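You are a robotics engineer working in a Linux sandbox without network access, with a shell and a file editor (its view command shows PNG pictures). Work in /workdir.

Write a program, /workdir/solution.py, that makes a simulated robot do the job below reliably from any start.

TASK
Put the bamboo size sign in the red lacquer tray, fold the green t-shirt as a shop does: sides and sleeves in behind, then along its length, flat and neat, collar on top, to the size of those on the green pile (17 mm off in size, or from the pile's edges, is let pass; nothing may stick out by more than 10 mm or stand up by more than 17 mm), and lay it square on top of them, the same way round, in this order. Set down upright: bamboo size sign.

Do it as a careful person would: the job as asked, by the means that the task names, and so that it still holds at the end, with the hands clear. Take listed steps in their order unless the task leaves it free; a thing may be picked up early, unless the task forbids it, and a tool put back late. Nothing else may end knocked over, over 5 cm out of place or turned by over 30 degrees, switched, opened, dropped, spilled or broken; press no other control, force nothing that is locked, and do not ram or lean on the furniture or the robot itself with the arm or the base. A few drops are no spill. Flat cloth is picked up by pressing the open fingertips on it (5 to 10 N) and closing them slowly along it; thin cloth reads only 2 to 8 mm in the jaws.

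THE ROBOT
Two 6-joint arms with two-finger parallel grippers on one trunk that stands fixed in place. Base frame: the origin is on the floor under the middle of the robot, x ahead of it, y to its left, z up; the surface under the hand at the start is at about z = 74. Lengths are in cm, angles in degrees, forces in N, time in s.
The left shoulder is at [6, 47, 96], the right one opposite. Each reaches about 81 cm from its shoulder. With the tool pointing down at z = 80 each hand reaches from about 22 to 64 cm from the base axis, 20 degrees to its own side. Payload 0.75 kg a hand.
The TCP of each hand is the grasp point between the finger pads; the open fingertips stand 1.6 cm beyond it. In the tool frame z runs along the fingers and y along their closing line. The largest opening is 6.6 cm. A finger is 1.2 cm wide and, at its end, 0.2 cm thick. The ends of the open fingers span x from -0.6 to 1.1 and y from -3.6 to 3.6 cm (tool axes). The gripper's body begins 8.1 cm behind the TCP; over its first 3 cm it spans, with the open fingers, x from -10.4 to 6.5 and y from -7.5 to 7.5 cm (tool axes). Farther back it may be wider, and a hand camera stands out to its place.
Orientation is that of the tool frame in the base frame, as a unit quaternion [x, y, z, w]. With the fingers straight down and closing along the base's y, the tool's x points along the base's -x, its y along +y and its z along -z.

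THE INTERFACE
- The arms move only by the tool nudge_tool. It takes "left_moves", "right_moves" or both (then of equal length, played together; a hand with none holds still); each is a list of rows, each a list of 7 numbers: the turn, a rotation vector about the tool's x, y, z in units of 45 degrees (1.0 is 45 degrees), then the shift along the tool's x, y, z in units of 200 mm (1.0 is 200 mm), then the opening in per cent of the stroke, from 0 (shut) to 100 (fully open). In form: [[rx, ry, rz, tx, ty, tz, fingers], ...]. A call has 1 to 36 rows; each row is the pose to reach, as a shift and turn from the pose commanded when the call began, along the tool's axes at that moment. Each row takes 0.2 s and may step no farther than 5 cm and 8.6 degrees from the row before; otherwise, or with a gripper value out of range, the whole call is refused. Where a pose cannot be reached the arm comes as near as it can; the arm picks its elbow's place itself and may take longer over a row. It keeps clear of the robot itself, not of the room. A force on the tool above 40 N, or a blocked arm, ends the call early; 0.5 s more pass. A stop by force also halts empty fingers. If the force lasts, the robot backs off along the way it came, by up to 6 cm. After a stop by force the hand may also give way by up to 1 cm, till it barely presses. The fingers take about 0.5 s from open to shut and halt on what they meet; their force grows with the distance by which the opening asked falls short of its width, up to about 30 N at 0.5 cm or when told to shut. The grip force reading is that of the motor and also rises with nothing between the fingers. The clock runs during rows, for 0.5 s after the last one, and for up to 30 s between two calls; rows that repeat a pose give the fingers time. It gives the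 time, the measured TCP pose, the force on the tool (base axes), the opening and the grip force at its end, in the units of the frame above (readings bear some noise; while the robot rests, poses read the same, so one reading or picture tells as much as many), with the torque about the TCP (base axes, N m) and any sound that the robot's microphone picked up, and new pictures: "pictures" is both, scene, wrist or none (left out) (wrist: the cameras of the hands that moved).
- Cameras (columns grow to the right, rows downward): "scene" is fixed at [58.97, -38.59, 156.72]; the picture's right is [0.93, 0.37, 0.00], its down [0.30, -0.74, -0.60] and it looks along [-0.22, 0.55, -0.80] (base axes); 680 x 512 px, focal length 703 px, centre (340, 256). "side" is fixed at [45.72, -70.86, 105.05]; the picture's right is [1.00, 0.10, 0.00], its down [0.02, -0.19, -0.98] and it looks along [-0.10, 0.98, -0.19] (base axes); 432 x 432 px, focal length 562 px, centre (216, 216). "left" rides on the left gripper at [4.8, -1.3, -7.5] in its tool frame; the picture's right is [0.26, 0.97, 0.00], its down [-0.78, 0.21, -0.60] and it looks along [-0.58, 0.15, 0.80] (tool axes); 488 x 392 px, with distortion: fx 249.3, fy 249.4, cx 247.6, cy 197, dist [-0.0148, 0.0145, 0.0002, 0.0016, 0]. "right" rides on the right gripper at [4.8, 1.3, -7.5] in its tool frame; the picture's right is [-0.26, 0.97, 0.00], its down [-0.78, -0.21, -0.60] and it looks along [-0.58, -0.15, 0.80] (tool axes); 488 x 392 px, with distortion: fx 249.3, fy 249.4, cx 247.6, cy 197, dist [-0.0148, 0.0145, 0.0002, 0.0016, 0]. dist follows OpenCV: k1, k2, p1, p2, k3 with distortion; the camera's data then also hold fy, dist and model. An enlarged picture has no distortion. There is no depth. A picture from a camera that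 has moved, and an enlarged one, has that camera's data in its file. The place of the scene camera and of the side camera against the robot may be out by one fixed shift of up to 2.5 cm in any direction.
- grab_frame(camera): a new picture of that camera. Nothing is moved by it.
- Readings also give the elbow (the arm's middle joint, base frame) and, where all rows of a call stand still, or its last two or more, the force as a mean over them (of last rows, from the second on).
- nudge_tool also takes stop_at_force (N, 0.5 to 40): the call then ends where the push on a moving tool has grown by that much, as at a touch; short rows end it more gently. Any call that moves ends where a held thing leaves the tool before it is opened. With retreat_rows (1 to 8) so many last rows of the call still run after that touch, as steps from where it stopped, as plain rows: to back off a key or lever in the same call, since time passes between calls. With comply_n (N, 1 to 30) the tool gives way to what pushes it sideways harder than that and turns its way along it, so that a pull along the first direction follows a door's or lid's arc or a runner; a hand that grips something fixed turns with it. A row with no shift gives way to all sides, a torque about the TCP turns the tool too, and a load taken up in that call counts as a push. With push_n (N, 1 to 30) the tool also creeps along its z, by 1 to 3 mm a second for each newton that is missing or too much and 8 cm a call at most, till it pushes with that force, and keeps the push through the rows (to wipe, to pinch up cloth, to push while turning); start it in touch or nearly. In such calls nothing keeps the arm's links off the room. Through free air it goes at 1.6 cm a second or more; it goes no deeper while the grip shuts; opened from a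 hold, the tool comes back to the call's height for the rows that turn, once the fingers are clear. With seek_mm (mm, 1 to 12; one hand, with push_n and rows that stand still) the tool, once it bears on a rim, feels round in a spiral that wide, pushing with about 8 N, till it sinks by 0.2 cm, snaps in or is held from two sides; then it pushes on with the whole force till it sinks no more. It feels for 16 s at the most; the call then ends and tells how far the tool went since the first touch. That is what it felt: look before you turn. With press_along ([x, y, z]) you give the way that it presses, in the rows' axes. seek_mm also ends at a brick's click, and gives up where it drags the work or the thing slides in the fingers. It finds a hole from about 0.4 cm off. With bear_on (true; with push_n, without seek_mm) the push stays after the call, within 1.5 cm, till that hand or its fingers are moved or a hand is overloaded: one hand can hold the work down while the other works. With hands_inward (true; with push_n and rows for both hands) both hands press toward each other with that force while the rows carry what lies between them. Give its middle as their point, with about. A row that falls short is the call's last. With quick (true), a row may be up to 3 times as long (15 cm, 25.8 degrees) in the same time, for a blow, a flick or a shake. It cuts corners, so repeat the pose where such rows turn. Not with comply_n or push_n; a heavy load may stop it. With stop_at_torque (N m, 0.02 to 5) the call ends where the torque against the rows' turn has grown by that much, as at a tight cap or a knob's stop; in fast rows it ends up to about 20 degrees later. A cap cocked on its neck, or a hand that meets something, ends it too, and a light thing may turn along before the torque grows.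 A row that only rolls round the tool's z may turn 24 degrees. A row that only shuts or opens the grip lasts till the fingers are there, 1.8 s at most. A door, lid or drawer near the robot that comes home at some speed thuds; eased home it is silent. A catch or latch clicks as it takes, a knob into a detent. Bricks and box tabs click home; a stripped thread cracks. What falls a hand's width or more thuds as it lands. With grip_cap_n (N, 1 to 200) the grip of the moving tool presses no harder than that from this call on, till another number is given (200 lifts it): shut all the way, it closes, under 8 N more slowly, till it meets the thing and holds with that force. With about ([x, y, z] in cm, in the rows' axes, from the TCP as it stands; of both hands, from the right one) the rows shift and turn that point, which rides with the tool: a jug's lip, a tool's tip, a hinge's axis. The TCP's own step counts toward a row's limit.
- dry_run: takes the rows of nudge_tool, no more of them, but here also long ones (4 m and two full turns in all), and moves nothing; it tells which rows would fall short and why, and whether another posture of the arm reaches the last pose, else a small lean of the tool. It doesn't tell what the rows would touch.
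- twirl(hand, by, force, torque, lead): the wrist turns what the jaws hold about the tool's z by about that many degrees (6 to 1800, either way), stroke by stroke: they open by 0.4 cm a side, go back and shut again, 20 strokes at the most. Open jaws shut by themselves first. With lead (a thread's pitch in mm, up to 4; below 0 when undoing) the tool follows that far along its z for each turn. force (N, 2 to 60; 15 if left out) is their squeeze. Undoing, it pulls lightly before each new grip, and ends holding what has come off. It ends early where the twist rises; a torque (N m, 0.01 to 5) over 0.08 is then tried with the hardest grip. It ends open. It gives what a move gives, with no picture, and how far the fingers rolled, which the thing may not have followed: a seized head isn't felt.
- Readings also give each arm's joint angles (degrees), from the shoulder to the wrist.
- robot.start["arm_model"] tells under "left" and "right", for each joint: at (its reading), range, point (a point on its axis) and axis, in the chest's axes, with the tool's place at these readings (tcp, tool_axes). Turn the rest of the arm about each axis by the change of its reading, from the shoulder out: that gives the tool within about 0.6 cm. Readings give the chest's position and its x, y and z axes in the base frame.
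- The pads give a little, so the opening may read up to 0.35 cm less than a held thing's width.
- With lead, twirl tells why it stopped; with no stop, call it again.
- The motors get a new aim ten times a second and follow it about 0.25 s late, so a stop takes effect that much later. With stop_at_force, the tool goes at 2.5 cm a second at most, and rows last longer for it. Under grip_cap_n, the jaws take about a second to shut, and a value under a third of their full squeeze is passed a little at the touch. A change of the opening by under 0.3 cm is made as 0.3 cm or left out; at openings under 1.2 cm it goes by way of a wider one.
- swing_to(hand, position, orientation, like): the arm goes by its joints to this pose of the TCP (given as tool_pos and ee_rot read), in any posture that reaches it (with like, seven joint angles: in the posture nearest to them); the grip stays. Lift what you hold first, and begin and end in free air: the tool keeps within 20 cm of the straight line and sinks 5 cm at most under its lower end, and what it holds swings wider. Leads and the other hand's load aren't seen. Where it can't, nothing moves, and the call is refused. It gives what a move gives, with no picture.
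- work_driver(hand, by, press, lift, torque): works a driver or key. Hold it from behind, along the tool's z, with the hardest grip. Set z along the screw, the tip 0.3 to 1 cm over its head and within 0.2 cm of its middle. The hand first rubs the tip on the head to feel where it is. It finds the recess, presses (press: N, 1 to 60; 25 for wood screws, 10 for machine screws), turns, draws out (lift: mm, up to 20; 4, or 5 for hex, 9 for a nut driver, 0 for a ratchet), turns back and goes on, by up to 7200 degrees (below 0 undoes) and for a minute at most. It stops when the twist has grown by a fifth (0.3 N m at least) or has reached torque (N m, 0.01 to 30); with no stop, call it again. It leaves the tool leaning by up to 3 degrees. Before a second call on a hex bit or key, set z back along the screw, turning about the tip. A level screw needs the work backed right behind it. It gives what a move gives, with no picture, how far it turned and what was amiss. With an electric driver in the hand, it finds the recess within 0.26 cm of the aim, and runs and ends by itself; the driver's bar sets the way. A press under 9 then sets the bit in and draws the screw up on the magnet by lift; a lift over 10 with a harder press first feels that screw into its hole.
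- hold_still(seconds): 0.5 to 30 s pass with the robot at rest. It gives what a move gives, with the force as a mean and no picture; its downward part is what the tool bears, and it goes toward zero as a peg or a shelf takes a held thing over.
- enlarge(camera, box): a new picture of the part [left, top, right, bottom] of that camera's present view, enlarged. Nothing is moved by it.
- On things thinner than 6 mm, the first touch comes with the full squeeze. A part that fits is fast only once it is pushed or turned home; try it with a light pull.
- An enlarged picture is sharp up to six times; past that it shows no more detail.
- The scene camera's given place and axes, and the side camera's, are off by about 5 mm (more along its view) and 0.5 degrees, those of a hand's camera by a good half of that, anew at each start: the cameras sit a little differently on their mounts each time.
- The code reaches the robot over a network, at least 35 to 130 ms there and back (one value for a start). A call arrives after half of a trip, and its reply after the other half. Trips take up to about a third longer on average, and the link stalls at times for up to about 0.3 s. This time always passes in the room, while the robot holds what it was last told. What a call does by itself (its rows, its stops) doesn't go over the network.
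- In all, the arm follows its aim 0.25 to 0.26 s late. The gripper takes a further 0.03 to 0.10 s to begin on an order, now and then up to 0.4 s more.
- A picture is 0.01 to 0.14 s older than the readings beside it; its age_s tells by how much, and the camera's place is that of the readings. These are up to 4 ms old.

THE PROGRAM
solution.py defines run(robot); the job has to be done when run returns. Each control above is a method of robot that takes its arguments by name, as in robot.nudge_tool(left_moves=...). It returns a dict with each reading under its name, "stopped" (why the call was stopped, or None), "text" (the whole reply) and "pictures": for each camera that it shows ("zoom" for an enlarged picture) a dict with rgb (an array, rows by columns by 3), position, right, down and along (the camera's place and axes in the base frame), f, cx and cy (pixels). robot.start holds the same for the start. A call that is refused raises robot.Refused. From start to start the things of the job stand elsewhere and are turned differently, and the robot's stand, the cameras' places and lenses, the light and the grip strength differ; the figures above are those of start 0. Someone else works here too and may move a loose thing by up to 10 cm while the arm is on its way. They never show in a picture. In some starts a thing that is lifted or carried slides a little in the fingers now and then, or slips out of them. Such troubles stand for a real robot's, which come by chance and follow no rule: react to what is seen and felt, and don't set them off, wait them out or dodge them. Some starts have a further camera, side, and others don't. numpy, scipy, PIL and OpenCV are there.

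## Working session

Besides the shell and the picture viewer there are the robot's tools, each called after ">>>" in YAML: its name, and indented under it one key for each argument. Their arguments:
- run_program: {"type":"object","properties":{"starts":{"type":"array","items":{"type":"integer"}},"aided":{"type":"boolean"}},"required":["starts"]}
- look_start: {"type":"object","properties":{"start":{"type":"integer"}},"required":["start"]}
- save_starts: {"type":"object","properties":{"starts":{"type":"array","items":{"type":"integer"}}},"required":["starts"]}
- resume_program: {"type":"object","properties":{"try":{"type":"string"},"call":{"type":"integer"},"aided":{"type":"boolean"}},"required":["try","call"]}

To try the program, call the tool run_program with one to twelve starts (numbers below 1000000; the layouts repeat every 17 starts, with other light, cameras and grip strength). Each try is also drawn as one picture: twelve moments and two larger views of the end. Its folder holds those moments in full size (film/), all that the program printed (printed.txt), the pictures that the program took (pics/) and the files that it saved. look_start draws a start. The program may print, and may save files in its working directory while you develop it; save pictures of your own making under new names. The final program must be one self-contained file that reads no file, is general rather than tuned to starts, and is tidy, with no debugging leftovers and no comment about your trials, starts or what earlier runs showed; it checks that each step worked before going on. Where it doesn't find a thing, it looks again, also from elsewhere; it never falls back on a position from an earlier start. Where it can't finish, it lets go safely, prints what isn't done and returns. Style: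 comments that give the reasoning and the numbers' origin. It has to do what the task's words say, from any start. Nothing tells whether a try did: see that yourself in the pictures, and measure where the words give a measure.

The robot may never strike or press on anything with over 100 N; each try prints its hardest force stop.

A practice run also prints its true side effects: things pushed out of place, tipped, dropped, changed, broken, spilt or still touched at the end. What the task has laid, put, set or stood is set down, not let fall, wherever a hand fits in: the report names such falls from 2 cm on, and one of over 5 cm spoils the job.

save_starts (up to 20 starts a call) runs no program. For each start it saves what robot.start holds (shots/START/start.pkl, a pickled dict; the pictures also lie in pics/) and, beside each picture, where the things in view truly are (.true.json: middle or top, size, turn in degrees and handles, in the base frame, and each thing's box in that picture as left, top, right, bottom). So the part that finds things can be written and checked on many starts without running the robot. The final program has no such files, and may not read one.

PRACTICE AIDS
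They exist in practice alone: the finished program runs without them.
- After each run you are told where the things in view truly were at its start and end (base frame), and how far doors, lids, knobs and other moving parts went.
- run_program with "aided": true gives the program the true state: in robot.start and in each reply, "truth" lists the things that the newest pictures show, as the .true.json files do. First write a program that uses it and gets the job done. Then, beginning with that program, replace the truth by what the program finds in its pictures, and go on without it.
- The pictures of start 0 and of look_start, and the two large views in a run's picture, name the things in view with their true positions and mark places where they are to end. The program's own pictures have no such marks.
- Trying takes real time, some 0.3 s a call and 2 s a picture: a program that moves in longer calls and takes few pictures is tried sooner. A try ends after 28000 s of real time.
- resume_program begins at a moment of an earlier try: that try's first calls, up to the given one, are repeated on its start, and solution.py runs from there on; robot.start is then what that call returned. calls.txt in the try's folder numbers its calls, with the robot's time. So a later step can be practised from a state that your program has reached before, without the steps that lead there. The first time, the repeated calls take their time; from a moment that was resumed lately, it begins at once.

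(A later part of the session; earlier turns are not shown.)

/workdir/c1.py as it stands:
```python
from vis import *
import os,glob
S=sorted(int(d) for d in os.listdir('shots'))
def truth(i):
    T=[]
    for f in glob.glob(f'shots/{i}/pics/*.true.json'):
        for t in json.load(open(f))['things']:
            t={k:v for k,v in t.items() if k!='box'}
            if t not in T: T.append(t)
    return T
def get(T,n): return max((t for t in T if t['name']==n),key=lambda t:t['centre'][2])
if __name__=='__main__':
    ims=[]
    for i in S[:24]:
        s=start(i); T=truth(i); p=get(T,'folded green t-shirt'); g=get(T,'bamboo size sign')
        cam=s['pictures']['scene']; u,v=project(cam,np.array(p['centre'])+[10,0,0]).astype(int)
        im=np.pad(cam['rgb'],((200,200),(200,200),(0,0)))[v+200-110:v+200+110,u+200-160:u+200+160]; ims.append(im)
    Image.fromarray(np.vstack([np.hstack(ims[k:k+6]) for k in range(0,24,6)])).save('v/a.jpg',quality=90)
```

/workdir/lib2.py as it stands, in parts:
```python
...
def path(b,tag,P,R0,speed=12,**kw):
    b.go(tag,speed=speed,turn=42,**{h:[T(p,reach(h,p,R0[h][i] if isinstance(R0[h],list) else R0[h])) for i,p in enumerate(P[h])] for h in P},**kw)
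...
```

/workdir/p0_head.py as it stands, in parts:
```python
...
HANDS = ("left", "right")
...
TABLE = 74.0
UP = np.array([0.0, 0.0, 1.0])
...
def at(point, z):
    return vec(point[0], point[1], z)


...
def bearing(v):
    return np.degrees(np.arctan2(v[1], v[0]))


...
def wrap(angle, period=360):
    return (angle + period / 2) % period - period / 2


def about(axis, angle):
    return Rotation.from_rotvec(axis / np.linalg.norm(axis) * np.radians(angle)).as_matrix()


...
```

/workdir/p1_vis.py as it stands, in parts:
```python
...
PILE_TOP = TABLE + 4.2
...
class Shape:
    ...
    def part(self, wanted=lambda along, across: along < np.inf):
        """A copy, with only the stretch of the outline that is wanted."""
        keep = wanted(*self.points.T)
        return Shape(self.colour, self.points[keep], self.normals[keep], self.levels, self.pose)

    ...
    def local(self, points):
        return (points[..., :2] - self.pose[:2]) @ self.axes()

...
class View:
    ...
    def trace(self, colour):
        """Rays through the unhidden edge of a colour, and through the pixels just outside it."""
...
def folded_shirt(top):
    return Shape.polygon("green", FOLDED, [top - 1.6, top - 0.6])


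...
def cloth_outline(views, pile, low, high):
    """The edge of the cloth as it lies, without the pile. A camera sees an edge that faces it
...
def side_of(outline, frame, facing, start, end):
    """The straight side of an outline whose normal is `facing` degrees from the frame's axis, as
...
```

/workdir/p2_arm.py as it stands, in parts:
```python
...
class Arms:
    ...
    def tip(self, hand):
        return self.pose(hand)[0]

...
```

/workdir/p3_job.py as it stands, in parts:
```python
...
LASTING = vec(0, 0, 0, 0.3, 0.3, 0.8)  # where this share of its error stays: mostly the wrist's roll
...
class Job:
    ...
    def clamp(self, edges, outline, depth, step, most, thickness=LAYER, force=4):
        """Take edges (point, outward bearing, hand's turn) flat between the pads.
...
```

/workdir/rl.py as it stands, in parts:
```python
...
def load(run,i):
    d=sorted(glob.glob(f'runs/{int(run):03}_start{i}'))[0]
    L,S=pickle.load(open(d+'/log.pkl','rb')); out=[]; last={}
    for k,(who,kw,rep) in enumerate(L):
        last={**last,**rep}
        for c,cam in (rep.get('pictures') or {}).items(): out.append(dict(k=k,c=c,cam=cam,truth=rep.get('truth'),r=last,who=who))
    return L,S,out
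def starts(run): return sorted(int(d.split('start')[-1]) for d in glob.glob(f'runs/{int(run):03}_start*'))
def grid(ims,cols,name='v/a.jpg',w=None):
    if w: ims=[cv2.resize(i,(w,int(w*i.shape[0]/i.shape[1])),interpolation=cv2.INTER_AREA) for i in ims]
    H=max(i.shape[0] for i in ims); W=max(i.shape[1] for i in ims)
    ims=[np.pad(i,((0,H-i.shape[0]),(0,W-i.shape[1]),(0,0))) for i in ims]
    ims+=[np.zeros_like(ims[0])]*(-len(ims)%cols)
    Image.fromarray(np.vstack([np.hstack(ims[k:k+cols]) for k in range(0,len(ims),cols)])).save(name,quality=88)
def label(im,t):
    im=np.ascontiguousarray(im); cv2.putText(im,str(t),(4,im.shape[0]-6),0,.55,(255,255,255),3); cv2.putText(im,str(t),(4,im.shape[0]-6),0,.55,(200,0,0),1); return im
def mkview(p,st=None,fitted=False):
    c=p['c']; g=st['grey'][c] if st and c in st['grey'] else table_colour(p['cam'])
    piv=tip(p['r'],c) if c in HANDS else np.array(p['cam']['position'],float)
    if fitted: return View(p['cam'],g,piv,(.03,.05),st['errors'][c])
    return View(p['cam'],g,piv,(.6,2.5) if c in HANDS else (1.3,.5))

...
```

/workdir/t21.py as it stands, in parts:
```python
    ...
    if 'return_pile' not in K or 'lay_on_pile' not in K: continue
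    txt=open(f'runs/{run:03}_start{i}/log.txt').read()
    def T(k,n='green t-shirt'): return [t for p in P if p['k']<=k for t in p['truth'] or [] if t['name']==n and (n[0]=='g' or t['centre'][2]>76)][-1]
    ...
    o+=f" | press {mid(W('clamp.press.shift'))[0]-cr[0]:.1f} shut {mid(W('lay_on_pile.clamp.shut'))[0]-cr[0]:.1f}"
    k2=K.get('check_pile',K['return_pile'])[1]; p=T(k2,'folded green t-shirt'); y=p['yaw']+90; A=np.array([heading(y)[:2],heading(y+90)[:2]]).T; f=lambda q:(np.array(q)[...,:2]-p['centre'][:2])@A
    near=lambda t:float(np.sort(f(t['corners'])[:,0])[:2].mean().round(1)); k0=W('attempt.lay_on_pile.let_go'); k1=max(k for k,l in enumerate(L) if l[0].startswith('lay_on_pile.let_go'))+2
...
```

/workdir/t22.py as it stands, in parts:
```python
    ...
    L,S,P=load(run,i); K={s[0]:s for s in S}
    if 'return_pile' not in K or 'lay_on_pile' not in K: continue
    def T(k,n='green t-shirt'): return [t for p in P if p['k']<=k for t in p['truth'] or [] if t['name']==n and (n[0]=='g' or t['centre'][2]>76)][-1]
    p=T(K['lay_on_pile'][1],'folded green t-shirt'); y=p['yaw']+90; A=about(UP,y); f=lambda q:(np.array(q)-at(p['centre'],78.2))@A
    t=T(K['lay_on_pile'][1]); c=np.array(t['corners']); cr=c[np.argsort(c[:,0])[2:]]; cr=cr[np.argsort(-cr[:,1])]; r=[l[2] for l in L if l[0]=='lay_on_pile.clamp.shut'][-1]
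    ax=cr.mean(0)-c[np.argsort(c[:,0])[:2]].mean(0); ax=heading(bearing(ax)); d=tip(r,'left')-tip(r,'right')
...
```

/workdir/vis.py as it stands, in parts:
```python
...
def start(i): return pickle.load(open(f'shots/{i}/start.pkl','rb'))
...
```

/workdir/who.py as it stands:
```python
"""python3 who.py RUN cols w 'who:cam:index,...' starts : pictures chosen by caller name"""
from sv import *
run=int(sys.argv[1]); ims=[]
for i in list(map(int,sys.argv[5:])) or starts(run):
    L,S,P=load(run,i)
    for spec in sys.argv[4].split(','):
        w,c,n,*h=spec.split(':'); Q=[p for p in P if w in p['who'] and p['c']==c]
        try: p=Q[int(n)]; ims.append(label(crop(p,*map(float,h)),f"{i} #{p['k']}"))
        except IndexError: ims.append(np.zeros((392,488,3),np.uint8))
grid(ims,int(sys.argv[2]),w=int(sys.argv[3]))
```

```bash
cd /workdir && for d in runs/017_start*; do echo $d $(grep "hand error" $d/log.txt | sed -E 's/.*\] \[([0-9.]+)\] ([0-9.]+)/\1/' | tr '\n' ' '); done; for d in runs/017_start*; do echo $d $(grep "# strip" $d/log.txt | sed -E 's/.*\] (\[.*\])/\1/' | tr '\n' ' '); done; python3 fin.py 017; python3 fin.py 016
```

```text
runs/017_start200 0.32 0.05 0.05 0.05 0.0 0.0 0.05 0.0 0.02 0.0 0.39 0.41 0.0 0.07
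runs/017_start201 0.18 0.08 0.08 0.0 0.0 0.01 0.07 0.0 0.0 0.0 0.46 0.46 0.0 0.19
runs/017_start202 0.08 0.0 0.05 0.0 0.0 0.04 0.01 0.0 0.0 0.0 0.4 0.49 0.57 0.02
runs/017_start203 0.05 0.02 0.21 0.0 0.0 0.0 0.21 0.0 0.0 0.0 0.38 0.4 0.04 0.27
runs/017_start204 0.65 0.01 0.1 0.0 0.0 0.0 0.04 0.0 0.0 0.0 0.42 0.5 0.0 0.0
runs/017_start205 0.41 0.03 0.11 0.0 0.0 0.0 0.22 0.0 0.0 0.0 0.44 0.54 0.0 0.26
runs/017_start206 0.63 0.16 0.14 0.0 0.0 0.06 0.26 0.0 0.09 0.0 0.34 0.4 0.02 0.15
runs/017_start208 0.43 0.0 0.14 0.0 0.0 0.0 0.18 0.0 0.0 0.0 0.44 0.45 0.05 0.07
runs/017_start211 0.46 0.09 0.26 0.08
runs/017_start212 0.69 0.01 0.13 0.0 0.0 0.0
runs/017_start214 0.02 0.34 0.02 0.05 0.0 0.0 0.22 0.0 0.0 0.0 0.41 0.5 0.0 0.01
runs/017_start216 0.0 0.02 0.04 0.0 0.0 0.0 0.15 0.0 0.0 0.0 0.36 0.44 0.0 0.04
runs/017_start200 [17.06, 18.27] [17.06, 18.27] [16.35, 17.67] [16.35, 17.67]
runs/017_start201 [16.74, 18.4] [16.74, 18.4] [16.9, 18.35] [16.9, 18.35]
runs/017_start202 [16.37, 18.35] [16.37, 18.35] [15.87, 18.86] [15.87, 18.86]
runs/017_start203 [16.96, 19.16] [16.96, 19.16] [15.8, 18.68] [15.8, 18.68]
runs/017_start204 [16.57, 18.39] [16.57, 18.39] [16.2, 18.66] [16.2, 18.66]
runs/017_start205 [16.38, 17.07] [16.38, 17.07] [16.14, 16.89] [16.14, 16.89]
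runs/017_start206 [16.65, 18.28] [16.65, 18.28] [16.65, 18.56] [16.65, 18.56]
runs/017_start208 [16.93, 18.44] [16.93, 18.44] [17.04, 18.17] [17.04, 18.17]
runs/017_start211
runs/017_start212 [16.42, 16.47] [16.42, 16.47] [16.41, 16.47] [16.4, 16.46] [16.41, 16.46]
runs/017_start214 [16.46, 17.75] [16.46, 17.75] [15.63, 17.49] [15.63, 17.49]
runs/017_start216 [17.05, 17.69] [17.05, 17.69] [16.26, 17.83] [16.26, 17.83]
200 FL[ 5.9 10.1] FR[ 8.9 -5.3] NL[-13.3   8.5] NR[-12.4  -8.8] neck[7.4 0.3] ctr[-3.9  0.6] yaw 7 top 3.4 grip 0.86/0.79 hem 0.33/0.57
201 FL[7. 9.] FR[ 7.  -7.9] NL[-12.    9.1] NR[-11.9  -8.9] neck[7.6 0. ] ctr[-3.2  0.2] yaw 1 top 3.4 grip 1.01/1.04 hem 0.42/0.64
202 FL[ 7.5 10. ] FR[ 9.  -7.2] NL[-11.2   8.6] NR[-9.8 -8.8] neck[9.3 1. ] ctr[-1.6  0.5] yaw 5 top 4.2 grip 0.8/0.85 hem 0.38/0.38
203 FL[4.8 9.9] FR[ 6.9 -7.6] NL[-13.2   9.2] NR[-13.1  -9.1] neck[7.1 1.3] ctr[-4.3 -0.2] yaw 3 top 2.9 grip 0.98/0.85 hem 0.37/0.35
204 FL[ 7.7 10.1] FR[ 9.4 -7. ] NL[-10.7   8.9] NR[-10.   -8.1] neck[9.5 1.3] ctr[-1.8  0.6] yaw 4 top 3.5 grip 0.78/0.78 hem 0.27/0.31
205 FL[8.6 9.8] FR[10.8 -6.6] NL[-11.3   8.1] NR[-9.9 -8.6] neck[10.2  1.1] ctr[-1.6  0.5] yaw 5 top 3.0 grip 0.9/0.7 hem 0.26/0.29
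206 FL[ 8.1 10.9] FR[ 9.6 -8. ] NL[-10.8   9.3] NR[-10.4  -8. ] neck[10.   1.4] ctr[-1.2  0.9] yaw 2 top 3.0 grip 0.76/0.88 hem 0.28/0.36
208 FL[10.1  7.8] FR[  7.3 -10.1] NL[-9.7  8.9] NR[-11.2  -8.1] neck[ 9.4 -1.4] ctr[-1.3 -0.3] yaw -5 top 4.5 grip 0.84/0.79 hem 0.34/0.35
214 FL[8.5 9.6] FR[ 8.3 -8.1] NL[-11.2   8.9] NR[-10.7  -8.3] neck[9.  1.9] ctr[-1.8  0.8] yaw 1 top 3.0 grip 0.83/0.76 hem 0.32/0.25
216 FL[ 4.8 11.8] FR[ 7.7 -6.2] NL[-12.7   9.5] NR[-11.8  -7.9] neck[7.4 3.4] ctr[-3.6  1.9] yaw 6 top 3.2 grip 0.76/0.79 hem 0.32/0.34
```

```bash
cd /workdir && cat sv.py && python3 who.py 017 5 380 'lay_on_pile.snap:scene:3:19' 200 201 202 203 204 205 206 208 214 216 && python3 - <<'E'
from c2 import *
import glob
for d in sorted(glob.glob('shots/*'),key=lambda d:int(d.split('/')[1])):
    i=int(d.split('/')[1]); s=start(i); p=s['pictures']['scene']; print(i,np.round(p['position']).astype(int),round(p['f']),p['rgb'].shape[:2],'side' in s['pictures'],end=' | ')
E
```

```text
"""python3 sv.py RUN START cols w k1 k2 ... : pictures of calls; side/scene cropped about the green"""
from rl import *
def crop(p,half=19):
    im=p['cam']['rgb']
    if p['c'] in HANDS: return im
    T=[t for t in p['truth'] or [] if t['name']=='green t-shirt']
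    c=np.array(T[0]['centre']) if T else vec(38,5,78)
    u,v=project(p['cam'],c+[0,0,3]); d=(c-p['cam']['position'])@p['cam']['along']; r=int(half*p['cam']['f']/d); q=int(r*.8)
    im=np.pad(im,((300,300),(300,300),(0,0)))[int(v)+300-q:int(v)+300+q,int(u)+300-r:int(u)+300+r]
    return cv2.resize(im,(488,392),interpolation=cv2.INTER_CUBIC)
if __name__=='__main__':
    L,S,P=load(sys.argv[1],int(sys.argv[2])); K=list(map(int,sys.argv[5:]))
    if not K: print([(p['k'],p['c']) for p in P])
    else: grid([label(crop(p),f"{p['k']} {p['c']} {p['who'][-22:]}") for k in K for p in P if p['k']==k],int(sys.argv[3]),w=int(sys.argv[4]))
0 [ 59 -39 157] 703 (512, 680) True | 1 [ -2 104 157] 703 (512, 680) True | 2 [ 62 -45 151] 703 (512, 680) True | 3 [ 55 -47 146] 693 (512, 680) True | 4 [ 47 -43 155] 703 (512, 680) True | 5 [ 12  86 133] 703 (512, 680) True | 6 [ 46 119 149] 703 (512, 680) True | 7 [ 35 -75 173] 703 (512, 680) True | 8 [-27  47 145] 703 (512, 680) True | 9 [ 50 -43 152] 694 (512, 680) True | 10 [ 64 127 198] 703 (512, 680) True | 11 [ 61 -35 157] 703 (512, 680) True | 12 [ 48  87 133] 573 (512, 680) True | 13 [ 59 -41 155] 640 (512, 680) True | 14 [ 49 -52 146] 703 (512, 680) True | 15 [ 51 -40 155] 679 (512, 680) True | 16 [ 23  99 170] 703 (512, 680) True | 17 [ 62 -40 155] 703 (512, 680) True | 18 [ 24 114 152] 703 (512, 680) True | 19 [-39  81 156] 703 (512, 680) True | 22 [ 57 -69 175] 703 (512, 680) True | 24 [ 30 -48 150] 693 (512, 680) True | 25 [-34  44 138] 703 (512, 680) True | 27 [ 57 -55 140] 668 (512, 680) True | 29 [ 23  84 135] 681 (512, 680) True | 30 [ 47 -57 142] 703 (512, 680) True | 33 [ 60 -42 155] 654 (512, 680) True | 34 [ 56 -66 181] 703 (512, 680) True | 39 [ 49  80 146] 546 (512, 680) True | 42 [-26  41 150] 703 (512, 680) True | 44 [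 15  81 131] 703 (512, 680) True | 50 [ 33  80 140] 660 (512, 680) True | 51 [ 59  66 156] 541 (512, 680) True | 56 [ 60 -30 160] 695 (512, 680) True | 68 [ 55 -42 155] 703 (512, 680) True | 73 [ 50  94 182] 703 (512, 680) True | 85 [ 50  88 185] 703 (512, 680) True | 
```

View /workdir/v/a.jpg

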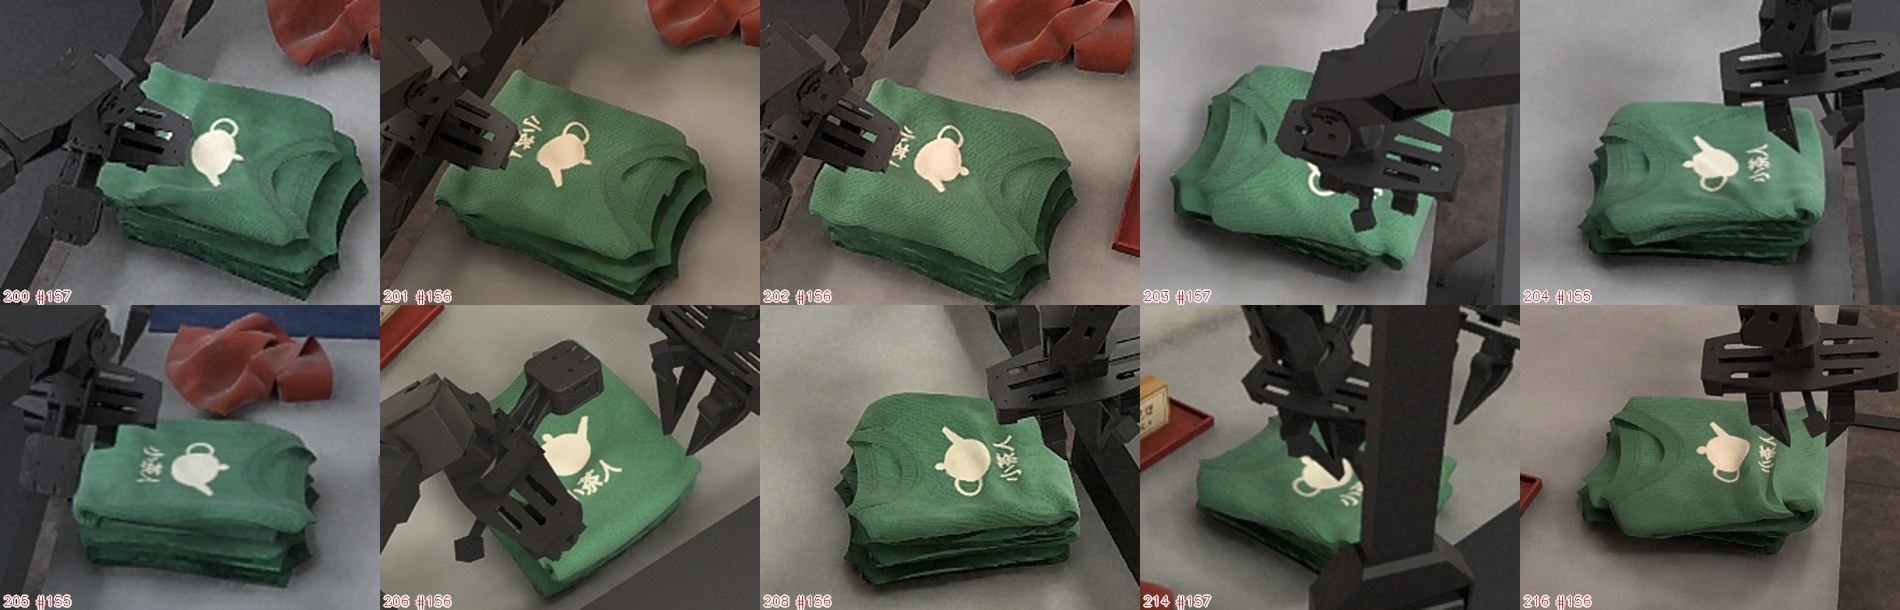

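```bash
cd /workdir && cat > t23.py <<'E'
from rl import *
import re,json
run=int(sys.argv[1])
for i in starts(run):
    L,S,P=load(run,i); K={s[0]:s for s in S}
    if 'check_pile' not in K: continue
    def T(k,n='green t-shirt'): return [t for p in P if p['k']<=k for t in p['truth'] or [] if t['name']==n and (n[0]=='g' or t['centre'][2]>76)][-1]
    k=K['lay_on_pile'][1]; st=K['lay_on_pile'][2]; p=T(k,'folded green t-shirt'); t=T(k)
    txt=open(f'runs/{run:03}_start{i}/log.txt').read(); txt=txt[txt.index('== lay_on_pile'):]
    E=[json.loads(x) for x in re.findall(r'hand error (\[.*?\])',txt)][:4]
    pk=json.loads(re.findall(r'# packet (\[.*?\])',txt)[0])
    c=np.array(t['corners']); cr=c[np.argsort(c[:,0])[2:]].mean(0)
    r=[l[2] for l in L if l[0]=='lay_on_pile.clamp.shut'][-1]; g=(tip(r,'left')+tip(r,'right'))/2
    q=[q for q in P if q['who'].endswith('lay_on_pile.snap') and q['c']=='left'][0]; h=(tip(q['r'],'left')+tip(q['r'],'right'))/2
    y=p['yaw']+90; A=about(UP,y); f=lambda q:(at(q,0)-at(p['centre'],0))@A
    n=f(T(q['k'])['neck']); t2=T(K['check_pile'][1]); c2=np.sort([f(x)[0] for x in t2['corners']])[:2].mean()
    print(i,'pile err %.1f %.1f %.0f'%(*(st['poses'][3][:2]-p['centre'][:2]),wrap(st['poses'][3][2]-y)),'crease err %.1f'%(pk[0]-cr[0]),'hx pile %.1f %.1f packet %.1f %.1f'%tuple(e[0] for e in E),'| read grip-crease %.1f grip-neck %.1f'%(g[0]-cr[0],g[0]-t['neck'][0]),'| read rel %.1f neck-rel %.1f | near %.1f neck %.1f'%(f(h)[0],n[0]-f(h)[0],c2,f(t2['neck'])[0]))
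E
python3 t23.py 017; python3 who.py 017 6 320 'lay_on_pile.hover:left:0,lay_on_pile.snap:left:0,lay_on_pile.snap:right:0' 200 203 204 208 2>&1; grep -n "lay_on_pile" runs/017_start200/log.txt | cut -c1-170 | head -30; python3 - <<'E'
import sys; sys.path.insert(0,'/workdir')
from rl import *
L,S,P=load(17,200); print([(p['k'],p['c'],p['who']) for p in P][-36:-10])
E
```

```text
126:== lay_on_pile (after call 122) cpu=4.4
128:[123] lay_on_pile.hover.travel t=145.2 | l [25.9, 31.0, 89.7] F=[1, 1, 3] w=6.6 g=0 | r [25.6, 16.7, 87.9] F=[-5, -13, -1] w=6.56 g=0
129:[124] attempt.lay_on_pile.hover t=146.6 | l [25.9, 30.7, 82.6] F=[2, -1, 4] w=6.6 g=0 | r [25.9, 16.7, 80.9] F=[3, 9, 0] w=6.56 g=0
133:[128] lay_on_pile.clamp.hover t=149.8 | l [46.0, 7.8, 78.6] F=[-1, 2, 2] w=6.6 g=0 | r [46.9, -6.0, 78.8] F=[2, 2, 2] w=6.56 g=0
137:[132] lay_on_pile.clamp.shut t=154.9 | l [42.6, 6.6, 74.5] F=[10, -4, 9] w=0.86 g=15 | r [43.5, -4.4, 74.9] F=[11, 5, 8] w=0.79 g=29
138:[135] attempt.lay_on_pile.check_grip t=155.8 | l [42.6, 6.6, 74.5] F=[9, -4, 9] w=0.86 g=15 | r [43.5, -4.4, 74.9] F=[9, 5, 10] w=0.79 g=29
139:[136] lay_on_pile.carry.reach t=159.7 | l [44.0, 7.5, 99.9] F=[-9, 7, -4] w=0.81 g=14 | r [44.6, -5.1, 99.8] F=[-10, -8, -4] w=0.73 g=26
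140:[137] lay_on_pile.carry.reach t=163.1 | l [46.8, 29.8, 96.4] F=[7, -6, 1] w=0.81 g=13 | r [46.3, 17.5, 95.7] F=[-8, -8, 0] w=0.7 g=26
142:[138] lay_on_pile.carry.reach t=164.3 | l [46.9, 30.2, 94.1] F=[0, -3, 3] w=0.81 g=13 | r [46.5, 17.9, 93.4] F=[-5, -5, 2] w=0.7 g=26
144:[141] lay_on_pile.carry.reach t=166.1 | l [39.9, 30.7, 92.7] F=[6, -5, 0] w=0.81 g=14 | r [39.4, 18.0, 91.2] F=[0, 3, -3] w=0.7 g=26
146:[144] lay_on_pile.carry.reach t=167.9 | l [33.0, 30.7, 91.5] F=[5, -4, 0] w=0.81 g=14 | r [32.7, 17.8, 91.5] F=[3, 8, -2] w=0.7 g=26
148:[147] lay_on_pile.carry.reach t=170.1 | l [27.9, 30.6, 83.6] F=[0, -4, 3] w=0.81 g=14 | r [27.7, 17.6, 84.9] F=[-6, -10, -1] w=0.7 g=26
150:[148] lay_on_pile.carry.reach t=171.5 | l [25.5, 30.8, 80.4] F=[1, -4, 4] w=0.84 g=14 | r [25.4, 17.9, 81.2] F=[1, 6, 2] w=0.7 g=25
151:[152] attempt.lay_on_pile.let_go t=177.4 | l [25.3, 30.9, 80.3] F=[1, -2, 2] w=3.01 g=0 | r [25.3, 17.6, 80.6] F=[0, 1, 2] w=2.99 g=0
152:[154] lay_on_pile.let_go.shift t=178.5 | l [22.3, 31.4, 80.7] F=[4, 0, -2] w=3.04 g=0 | r [22.5, 17.3, 79.8] F=[5, 14, -3] w=3.01 g=0
153:[155] lay_on_pile.let_go.shift t=179.7 | l [22.4, 31.4, 87.2] F=[-1, -1, -3] w=3.04 g=0 | r [22.5, 17.4, 85.9] F=[-1, 0, -4] w=2.99 g=0
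154:[158] attempt.lay_on_pile.reach t=180.9 | l [24.5, 31.0, 84.4] F=[1, 0, 3] w=3.04 g=0 | r [23.6, 17.3, 83.1] F=[-5, -14, 0] w=2.99 g=0
155:[159] attempt.lay_on_pile.shift t=183.1 | l [24.7, 30.9, 80.5] F=[2, -1, 3] w=2.02 g=0 | r [23.9, 18.1, 79.4] F=[-6, -16, 6] w=1.98 g=0
156:[160] attempt.lay_on_pile.shift t=184.7 | l [24.5, 31.0, 86.7] F=[-1, 1, -5] w=2.02 g=0 | r [24.2, 18.0, 84.0] F=[5, 17, -1] w=1.98 g=0
157:[163] lay_on_pile.look.shift t=186.1 | l [24.8, 41.6, 98.7] F=[-1, 0, -3] w=2.02 g=0 | r [24.6, 7.7, 97.0] F=[4, 9, 1] w=1.98 g=0
158:[164] lay_on_pile.look.travel t=188.6 | l [30.9, 39.6, 115.9] F=[-4, 2, -6] w=6.58 g=0 | r [39.9, -37.3, 113.8] F=[1, 1, -2] w=6.58 g=0
[(122, 'scene', 'push_pile.look.view'), (125, 'left', 'hover.hand_error.view'), (126, 'right', 'hover.hand_error.view'), (129, 'left', 'hover.hand_error.view'), (130, 'right', 'hover.hand_error.view'), (133, 'left', 'lay_on_pile.clamp.snap'), (134, 'right', 'lay_on_pile.clamp.snap'), (139, 'side', 'attempt.lay_on_pile.snap'), (140, 'scene', 'attempt.lay_on_pile.snap'), (142, 'side', 'attempt.lay_on_pile.snap'), (143, 'scene', 'attempt.lay_on_pile.snap'), (145, 'side', 'attempt.lay_on_pile.snap'), (146, 'scene', 'attempt.lay_on_pile.snap'), (149, 'side', 'attempt.lay_on_pile.snap'), (150, 'left', 'attempt.lay_on_pile.snap'), (151, 'right', 'attempt.lay_on_pile.snap'), (153, 'side', 'lay_on_pile.let_go.snap'), (156, 'side', 'attempt.lay_on_pile.snap'), (157, 'scene', 'attempt.lay_on_pile.snap'), (161, 'left', 'attempt.lay_on_pile.snap'), (162, 'right', 'attempt.lay_on_pile.snap'), (165, 'left', 'lay_on_pile.look.view'), (166, 'right', 'lay_on_pile.look.view'), (167, 'scene', 'lay_on_pile.look.view'), (168, 'side', 'attempt.lay_on_pile.snap'), (171, 'left', 'check_pile.experiment.snap')]Traceback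 (most recent call last):
  File "/workdir/t23.py", line 17, in <module>
    print(i,'pile err %.1f %.1f %.0f'%(*(st['poses'][3][:2]-p['centre'][:2]),wrap(st['poses'][3][2]-y)),'crease err %.1f'%(pk[0]-cr[0]),'hx pile %.1f %.1f packet %.1f %.1f'%tuple(e[0] for e in E),'| read grip-crease %.1f grip-neck %.1f'%(g[0]-cr[0],g[0]-t['neck'][0]),'| read rel %.1f neck-rel %.1f | near %.1f neck %.1f'%(f(h)[0],n[0]-f(h)[0],c2,f(t2['neck'])[0]))
                                                                                                                                        ~~~~~~~~~~~~~~~~~~~~~~~~~~~~~~~~~~~~^~~~~~~~~~~~~~~~~~~~~~~
TypeError: not enough arguments for format string
```

```bash
cd /workdir && sed -i 's/hand error (/hand error \\w+ (/' t23.py && python3 t23.py 017; python3 who.py 017 6 320 'hand_error:left:5,hand_error:right:5,hand_error:left:6,hand_error:right:6,lay_on_pile.snap:left:0,lay_on_pile.snap:right:0' 200 203 204 208 2>&1
```

```text
200 pile err 0.0 0.5 -1 crease err 0.4 hx pile 0.5 0.6 packet 0.3 0.1 | read grip-crease -4.1 grip-neck 15.4 | read rel -7.7 neck-rel 15.3 | near -13.3 neck 7.1
201 pile err -0.4 0.2 0 crease err 0.4 hx pile -0.1 -0.1 packet -0.0 -0.4 | read grip-crease -3.9 grip-neck 15.5 | read rel -7.5 neck-rel 15.8 | near -12.0 neck 7.8
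202 pile err -0.3 -0.1 1 crease err 1.0 hx pile -0.3 -0.1 packet -0.1 -0.1 | read grip-crease -3.0 grip-neck 15.9 | read rel -7.4 neck-rel 16.8 | near -11.2 neck 9.1
203 pile err -0.4 -0.2 -0 crease err 0.8 hx pile -0.1 -0.7 packet 0.1 0.0 | read grip-crease -3.9 grip-neck 14.8 | read rel -7.4 neck-rel 14.7 | near -12.9 neck 7.2
204 pile err 0.2 0.1 -1 crease err 0.7 hx pile 0.1 0.4 packet 0.2 0.2 | read grip-crease -3.8 grip-neck 16.1 | read rel -7.3 neck-rel 16.5 | near -11.7 neck 9.0
205 pile err 0.0 0.3 -0 crease err 0.8 hx pile 0.3 -0.1 packet 0.3 -0.1 | read grip-crease -3.6 grip-neck 16.9 | read rel -7.2 neck-rel 17.8 | near -10.7 neck 10.2
206 pile err 0.6 -0.2 -0 crease err 0.9 hx pile 0.5 0.5 packet 0.5 -0.1 | read grip-crease -3.7 grip-neck 16.2 | read rel -7.0 neck-rel 17.1 | near -10.6 neck 10.1
208 pile err 0.8 -0.2 1 crease err 0.9 hx pile -0.6 0.2 packet 0.1 -0.2 | read grip-crease -3.3 grip-neck 16.3 | read rel -6.2 neck-rel 16.9 | near -10.4 neck 9.4
214 pile err 0.2 0.2 1 crease err 1.2 hx pile 0.4 -0.0 packet 0.4 0.3 | read grip-crease -3.2 grip-neck 15.9 | read rel -7.0 neck-rel 16.2 | near -10.9 neck 9.1
216 pile err -0.1 -0.1 -0 crease err 0.6 hx pile 0.3 -0.3 packet -0.1 -0.5 | read grip-crease -3.5 grip-neck 15.6 | read rel -7.4 neck-rel 15.2 | near -12.5 neck 7.4
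```

View /workdir/v/a.jpg

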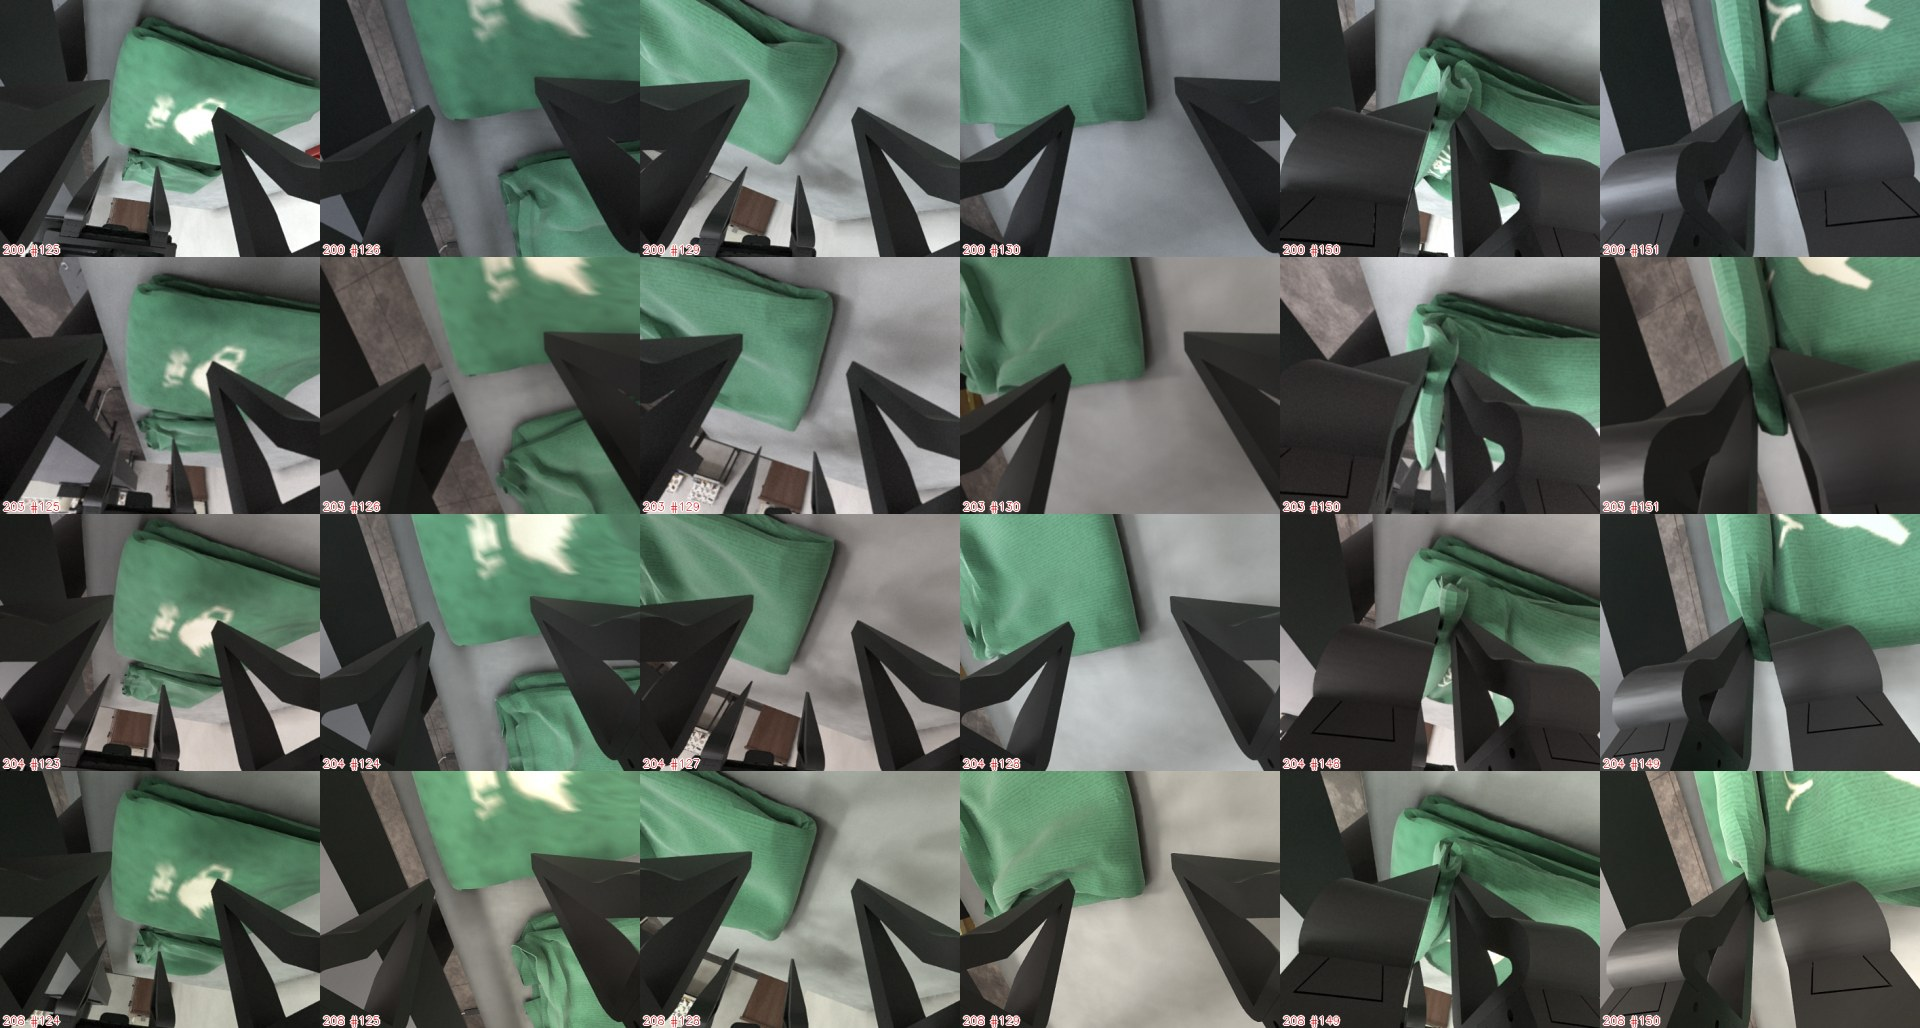

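```bash
cd /workdir && cat > t24.py <<'E'
from rl import *
import re,json
for run in map(int,sys.argv[1:]):
  R=[]
  for i in starts(run):
    L,S,P=load(run,i); K={s[0]:s for s in S}
    if 'lay_on_pile' not in K or not [q for q in P if q['who'].endswith('lay_on_pile.snap') and q['c']=='left']: continue
    def T(k,n='green t-shirt'): return [t for p in P if p['k']<=k for t in p['truth'] or [] if t['name']==n and (n[0]=='g' or t['centre'][2]>76)][-1]
    k=K['lay_on_pile'][1]; st=K['lay_on_pile'][2]; p=T(k,'folded green t-shirt'); t=T(k)
    c=np.array(t['corners']); o=np.argsort(c[:,0]); cr=c[o[2:]].mean(0); yaw=bearing(cr-c[o[:2]].mean(0))
    pile=folded_shirt(PILE_TOP); pile.pose=at(p['centre'],p['yaw']+90); pk=folded_shirt(76); pk.pose=at(cr,yaw)
    def edge(q,frame,facing,z):
        v=mkview(q,st); h=q['c']; v.error=LASTING*st['errors'][h]; ol=cloth_outline([v],[],z,z); a,b=frame.local(tip(q['r'],h))
        ol=ol.part(lambda x,y:(np.hypot(x-v.pivot[0],y-v.pivot[1])<9))
        e=side_of(ol,frame,facing,-7.5,7.5); return np.interp(b,(-7.5,7.5),e)
    H=[q for q in P if q['k']>k and 'hand_error' in q['who']]
    rel=[[q for q in P if q['who'].endswith('lay_on_pile.snap') and q['c']==h][0] for h in HANDS]
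    try:
        e_h=[edge(q,pile,180,PILE_TOP-.8)-11.2 for q in H[:2]]; e_g=[-edge(q,pk,0,TABLE+1.3) for q in H[-2:]]; e_r=[edge(q,pile,180,PILE_TOP-.8)-11.2 for q in rel]
    except Exception as ex: print(i,ex); continue
    r=[l[2] for l in L if l[0]=='lay_on_pile.clamp.shut'][-1]; g=pk.local((tip(r,'left')+tip(r,'right'))/2)[0]
    q=rel[0]; h=pile.local((tip(q['r'],'left')+tip(q['r'],'right'))/2)[0]
    t2=T(K.get('check_pile',K['return_pile'])[1]); near=np.sort(pile.local(np.array(t2['corners']))[:,0])[:2].mean(); neck=pile.local(np.array(t2['neck']))[0]
    n0=-pk.local(np.array(t['neck']))[0]
    res=((near-h-g)+(neck-h-g-n0))/2
    R.append([res,np.mean(e_h),np.mean(e_g),np.mean(e_r),g,h])
    print(i,'hover pile',np.round(e_h,1),'crease',np.round(e_g,1),'release',np.round(e_r,1),'| sum %.1f  actual %.1f (%.1f %.1f)'%(np.mean(e_g)+np.mean(e_r),res,near-h-g,neck-h-g-n0),'g %.1f h %.1f'%(g,h))
  R=np.array(R); print(R.std(0).round(2),'resid',(R[:,0]-R[:,2]-R[:,3]).std().round(2),(R[:,0]-R[:,2]-R[:,1]).std().round(2))
E
python3 t24.py 17 16
```

```text
200 name 'LASTING' is not defined
201 name 'LASTING' is not defined
202 name 'LASTING' is not defined
203 name 'LASTING' is not defined
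204 name 'LASTING' is not defined
205 name 'LASTING' is not defined
206 name 'LASTING' is not defined
208 name 'LASTING' is not defined
214 name 'LASTING' is not defined
216 name 'LASTING' is not defined
numpy/_core/_methods.py:222: RuntimeWarning: Degrees of freedom <= 0 for slice
  ret = _var(a, axis=axis, dtype=dtype, out=out, ddof=ddof,
numpy/_core/_methods.py:180: RuntimeWarning: invalid value encountered in divide
  arrmean = um.true_divide(arrmean, div, out=arrmean,
numpy/_core/_methods.py:214: RuntimeWarning: invalid value encountered in scalar divide
  ret = ret.dtype.type(ret / rcount)
Traceback (most recent call last):
  File "/workdir/t24.py", line 28, in <module>
    R=np.array(R); print(R.std(0).round(2),'resid',(R[:,0]-R[:,2]-R[:,3]).std().round(2),(R[:,0]-R[:,2]-R[:,1]).std().round(2))
                                                    ~^^^^^
IndexError: too many indices for array: array is 1-dimensional, but 2 were indexed
```

```bash
cd /workdir && cat c2.py | head -20; sed -i 's/^import re,json/LASTING=vec(0,0,0,.3,.3,.8)/' t24.py && python3 t24.py 17 16 2>&1 | tail -30
```

```text
from c1 import S,truth,get,start
from PIL import Image
import time,sys
exec(open('p0_head.py').read()+open('p1_vis.py').read())
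def tip(s,h):
    return np.array(s[h+'_tool_pos'])+1.6*Rotation.from_quat(s[h+'_ee_rot']).as_matrix()[:,2]
def true_shapes(T):
    sh,p1,p0,tr,sg=flat_shirt(),folded_shirt(PILE_TOP),folded_shirt(PILE_TOP-2.1),tray_shape(),sign_shape(PILE_TOP)
    t=get(T,'green t-shirt'); c=np.array(t['own_corners']); O=(c[0]+c[1])/2; sh.pose=vec(O[0],O[1],bearing(np.array(t['neck'])-O))
    F=sorted((t for t in T if t['name']=='folded green t-shirt'),key=lambda t:-t['centre'][2])
    for s,t in zip((p1,p0),F): s.pose=vec(*t['centre'][:2],t['yaw']+90)
    for s,n in ((tr,'lacquer tray'),(sg,'bamboo size sign')):
        t=get(T,n); s.pose=vec(*t['centre'][:2],t['yaw'])
    return [sh,p1,p0,tr,sg]
def px(v,P):
    o,a=v.camera(); d=(P-o)@a; d=d[d[:,2]>1]
    if not len(d): return np.zeros((0,2))
    d=d[np.abs(d[:,:2]/d[:,2:]).max(1)<1.3]
    if not len(d): return np.zeros((0,2))
    return cv2.projectPoints(d,np.zeros(3),np.zeros(3),v.lens,v.distortion)[0][:,0]
numpy/_core/_methods.py:222: RuntimeWarning: Degrees of freedom <= 0 for slice
  ret = _var(a, axis=axis, dtype=dtype, out=out, ddof=ddof,
numpy/_core/_methods.py:180: RuntimeWarning: invalid value encountered in divide
  arrmean = um.true_divide(arrmean, div, out=arrmean,
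numpy/_core/_methods.py:214: RuntimeWarning: invalid value encountered in scalar divide
  ret = ret.dtype.type(ret / rcount)
200 an edge of the t-shirt is not where it should be
201 an edge of the t-shirt is not where it should be
202 an edge of the t-shirt is not where it should be
203 an edge of the t-shirt is not where it should be
204 an edge of the t-shirt is not where it should be
205 an edge of the t-shirt is not where it should be
206 an edge of the t-shirt is not where it should be
208 an edge of the t-shirt is not where it should be
214 an edge of the t-shirt is not where it should be
216 an edge of the t-shirt is not where it should be
Traceback (most recent call last):
  File "/workdir/t24.py", line 28, in <module>
    R=np.array(R); print(R.std(0).round(2),'resid',(R[:,0]-R[:,2]-R[:,3]).std().round(2),(R[:,0]-R[:,2]-R[:,1]).std().round(2))
                                                    ~^^^^^
IndexError: too many indices for array: array is 1-dimensional, but 2 were indexed
```

```bash
cd /workdir && cat > t25.py <<'E'
from rl import *
L,S,P=load(17,200); K={s[0]:s for s in S}; st=K['lay_on_pile'][2]
ims=[]
for k in (125,126,129,130,150,151):
    q=[p for p in P if p['k']==k][0]; v=mkview(q,st); im=q['cam']['rgb'].copy()
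    im[v.hidden]=im[v.hidden]//2+np.uint8([0,0,100]); e,_=v.trace('green')
    for u in cv2.projectPoints(e,np.zeros(3),np.zeros(3),v.lens,v.distortion)[0][:,0]: cv2.circle(im,tuple(np.int32(u)),2,(255,0,0),-1)
    ims.append(label(im,k)); ol=cloth_outline([v],[],77.4,77.4); print(k,v.pivot.round(1),len(ol.points),np.histogram([bearing(n) for n in ol.normals],8,(-180,180))[0])
grid(ims,3,w=488)
E
python3 t25.py
```

```text
125 [25.9 30.7 82.6] 295 [ 28  42  13  59  26  15  12 100]
126 [25.9 16.7 80.9] 369 [91 55 15  6 33 43 34 92]
129 [46.   7.8 78.6] 97 [ 0 25 13 29 16 13  1  0]
130 [46.9 -6.  78.8] 89 [ 4 64 15  1  0  0  0  5]
150 [25.5 30.8 80.4] 129 [ 9  9  5 23 18 10  5 50]
151 [25.4 17.9 81.2] 294 [68 49  5 21 30 52 27 42]
```

View /workdir/v/a.jpg

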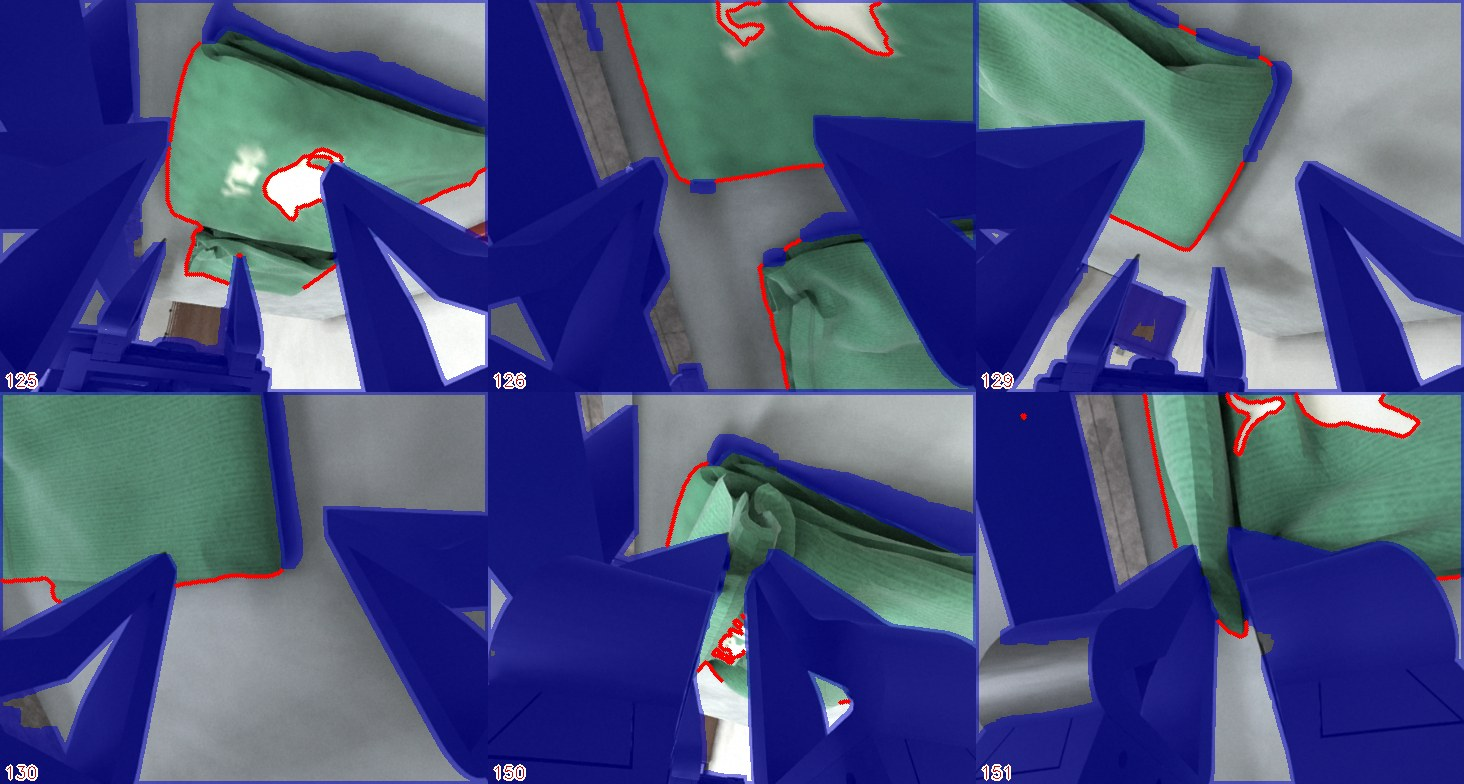

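```bash
cd /workdir && grep -n "white" p*.py; cat > t25.py <<'E'
from rl import *
ims=[]
for run,i in ((17,200),(17,203),(17,205),(17,208),(17,216),(17,214)):
    L,S,P=load(run,i); K={s[0]:s for s in S}; st=K['lay_on_pile'][2]
    H=[q for q in P if 'hand_error' in q['who']]; LK=[q for q in P if q['k']<=K['lay_on_pile'][1]][-3:]
    print(i,{c:g.round().tolist() for c,g in st['grey'].items()})
    for q in (H[0],H[-3],H[-1],LK[0],LK[2]):
        r,g,b=cv2.split(cv2.GaussianBlur(q['cam']['rgb'].astype(np.float32),(0,0),.9)/st['grey'][q['c']]); v=mkview(q,st); m=np.maximum(r,g); im=q['cam']['rgb'].copy()
        for t,c in ((.48,(255,255,0)),(.42,(255,130,0)),(.36,(255,0,0)),(.30,(150,0,150)),(.24,(0,0,150))): im[(m<t)&~v.masks['green']]=c
        for t,c in ((1.15,(180,255,255)),(1.25,(0,220,255)),(1.35,(0,120,255))): im[(r>t)]=c
        ims.append(label(im,f"{i} {q['k']}"))
grid(ims,5,w=380)
E
python3 t25.py
```

```text
p1_vis.py:114:        self.white = (np.minimum(r, b) > 0.9) & (self.strength["green"] < 0)
200 {'left': [178.0, 184.0, 183.0], 'right': [151.0, 155.0, 158.0], 'scene': [168.0, 168.0, 171.0]}
203 {'left': [172.0, 172.0, 173.0], 'right': [172.0, 166.0, 162.0], 'scene': [199.0, 191.0, 185.0]}
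205 {'left': [162.0, 165.0, 167.0], 'right': [150.0, 143.0, 140.0], 'scene': [162.0, 162.0, 164.0]}
208 {'left': [155.0, 159.0, 149.0], 'right': [225.0, 214.0, 198.0], 'scene': [168.0, 162.0, 149.0]}
216 {'left': [146.0, 147.0, 143.0], 'right': [162.0, 159.0, 154.0], 'scene': [159.0, 147.0, 137.0]}
214 {'left': [157.0, 156.0, 148.0], 'right': [165.0, 155.0, 140.0], 'scene': [182.0, 173.0, 159.0]}
```

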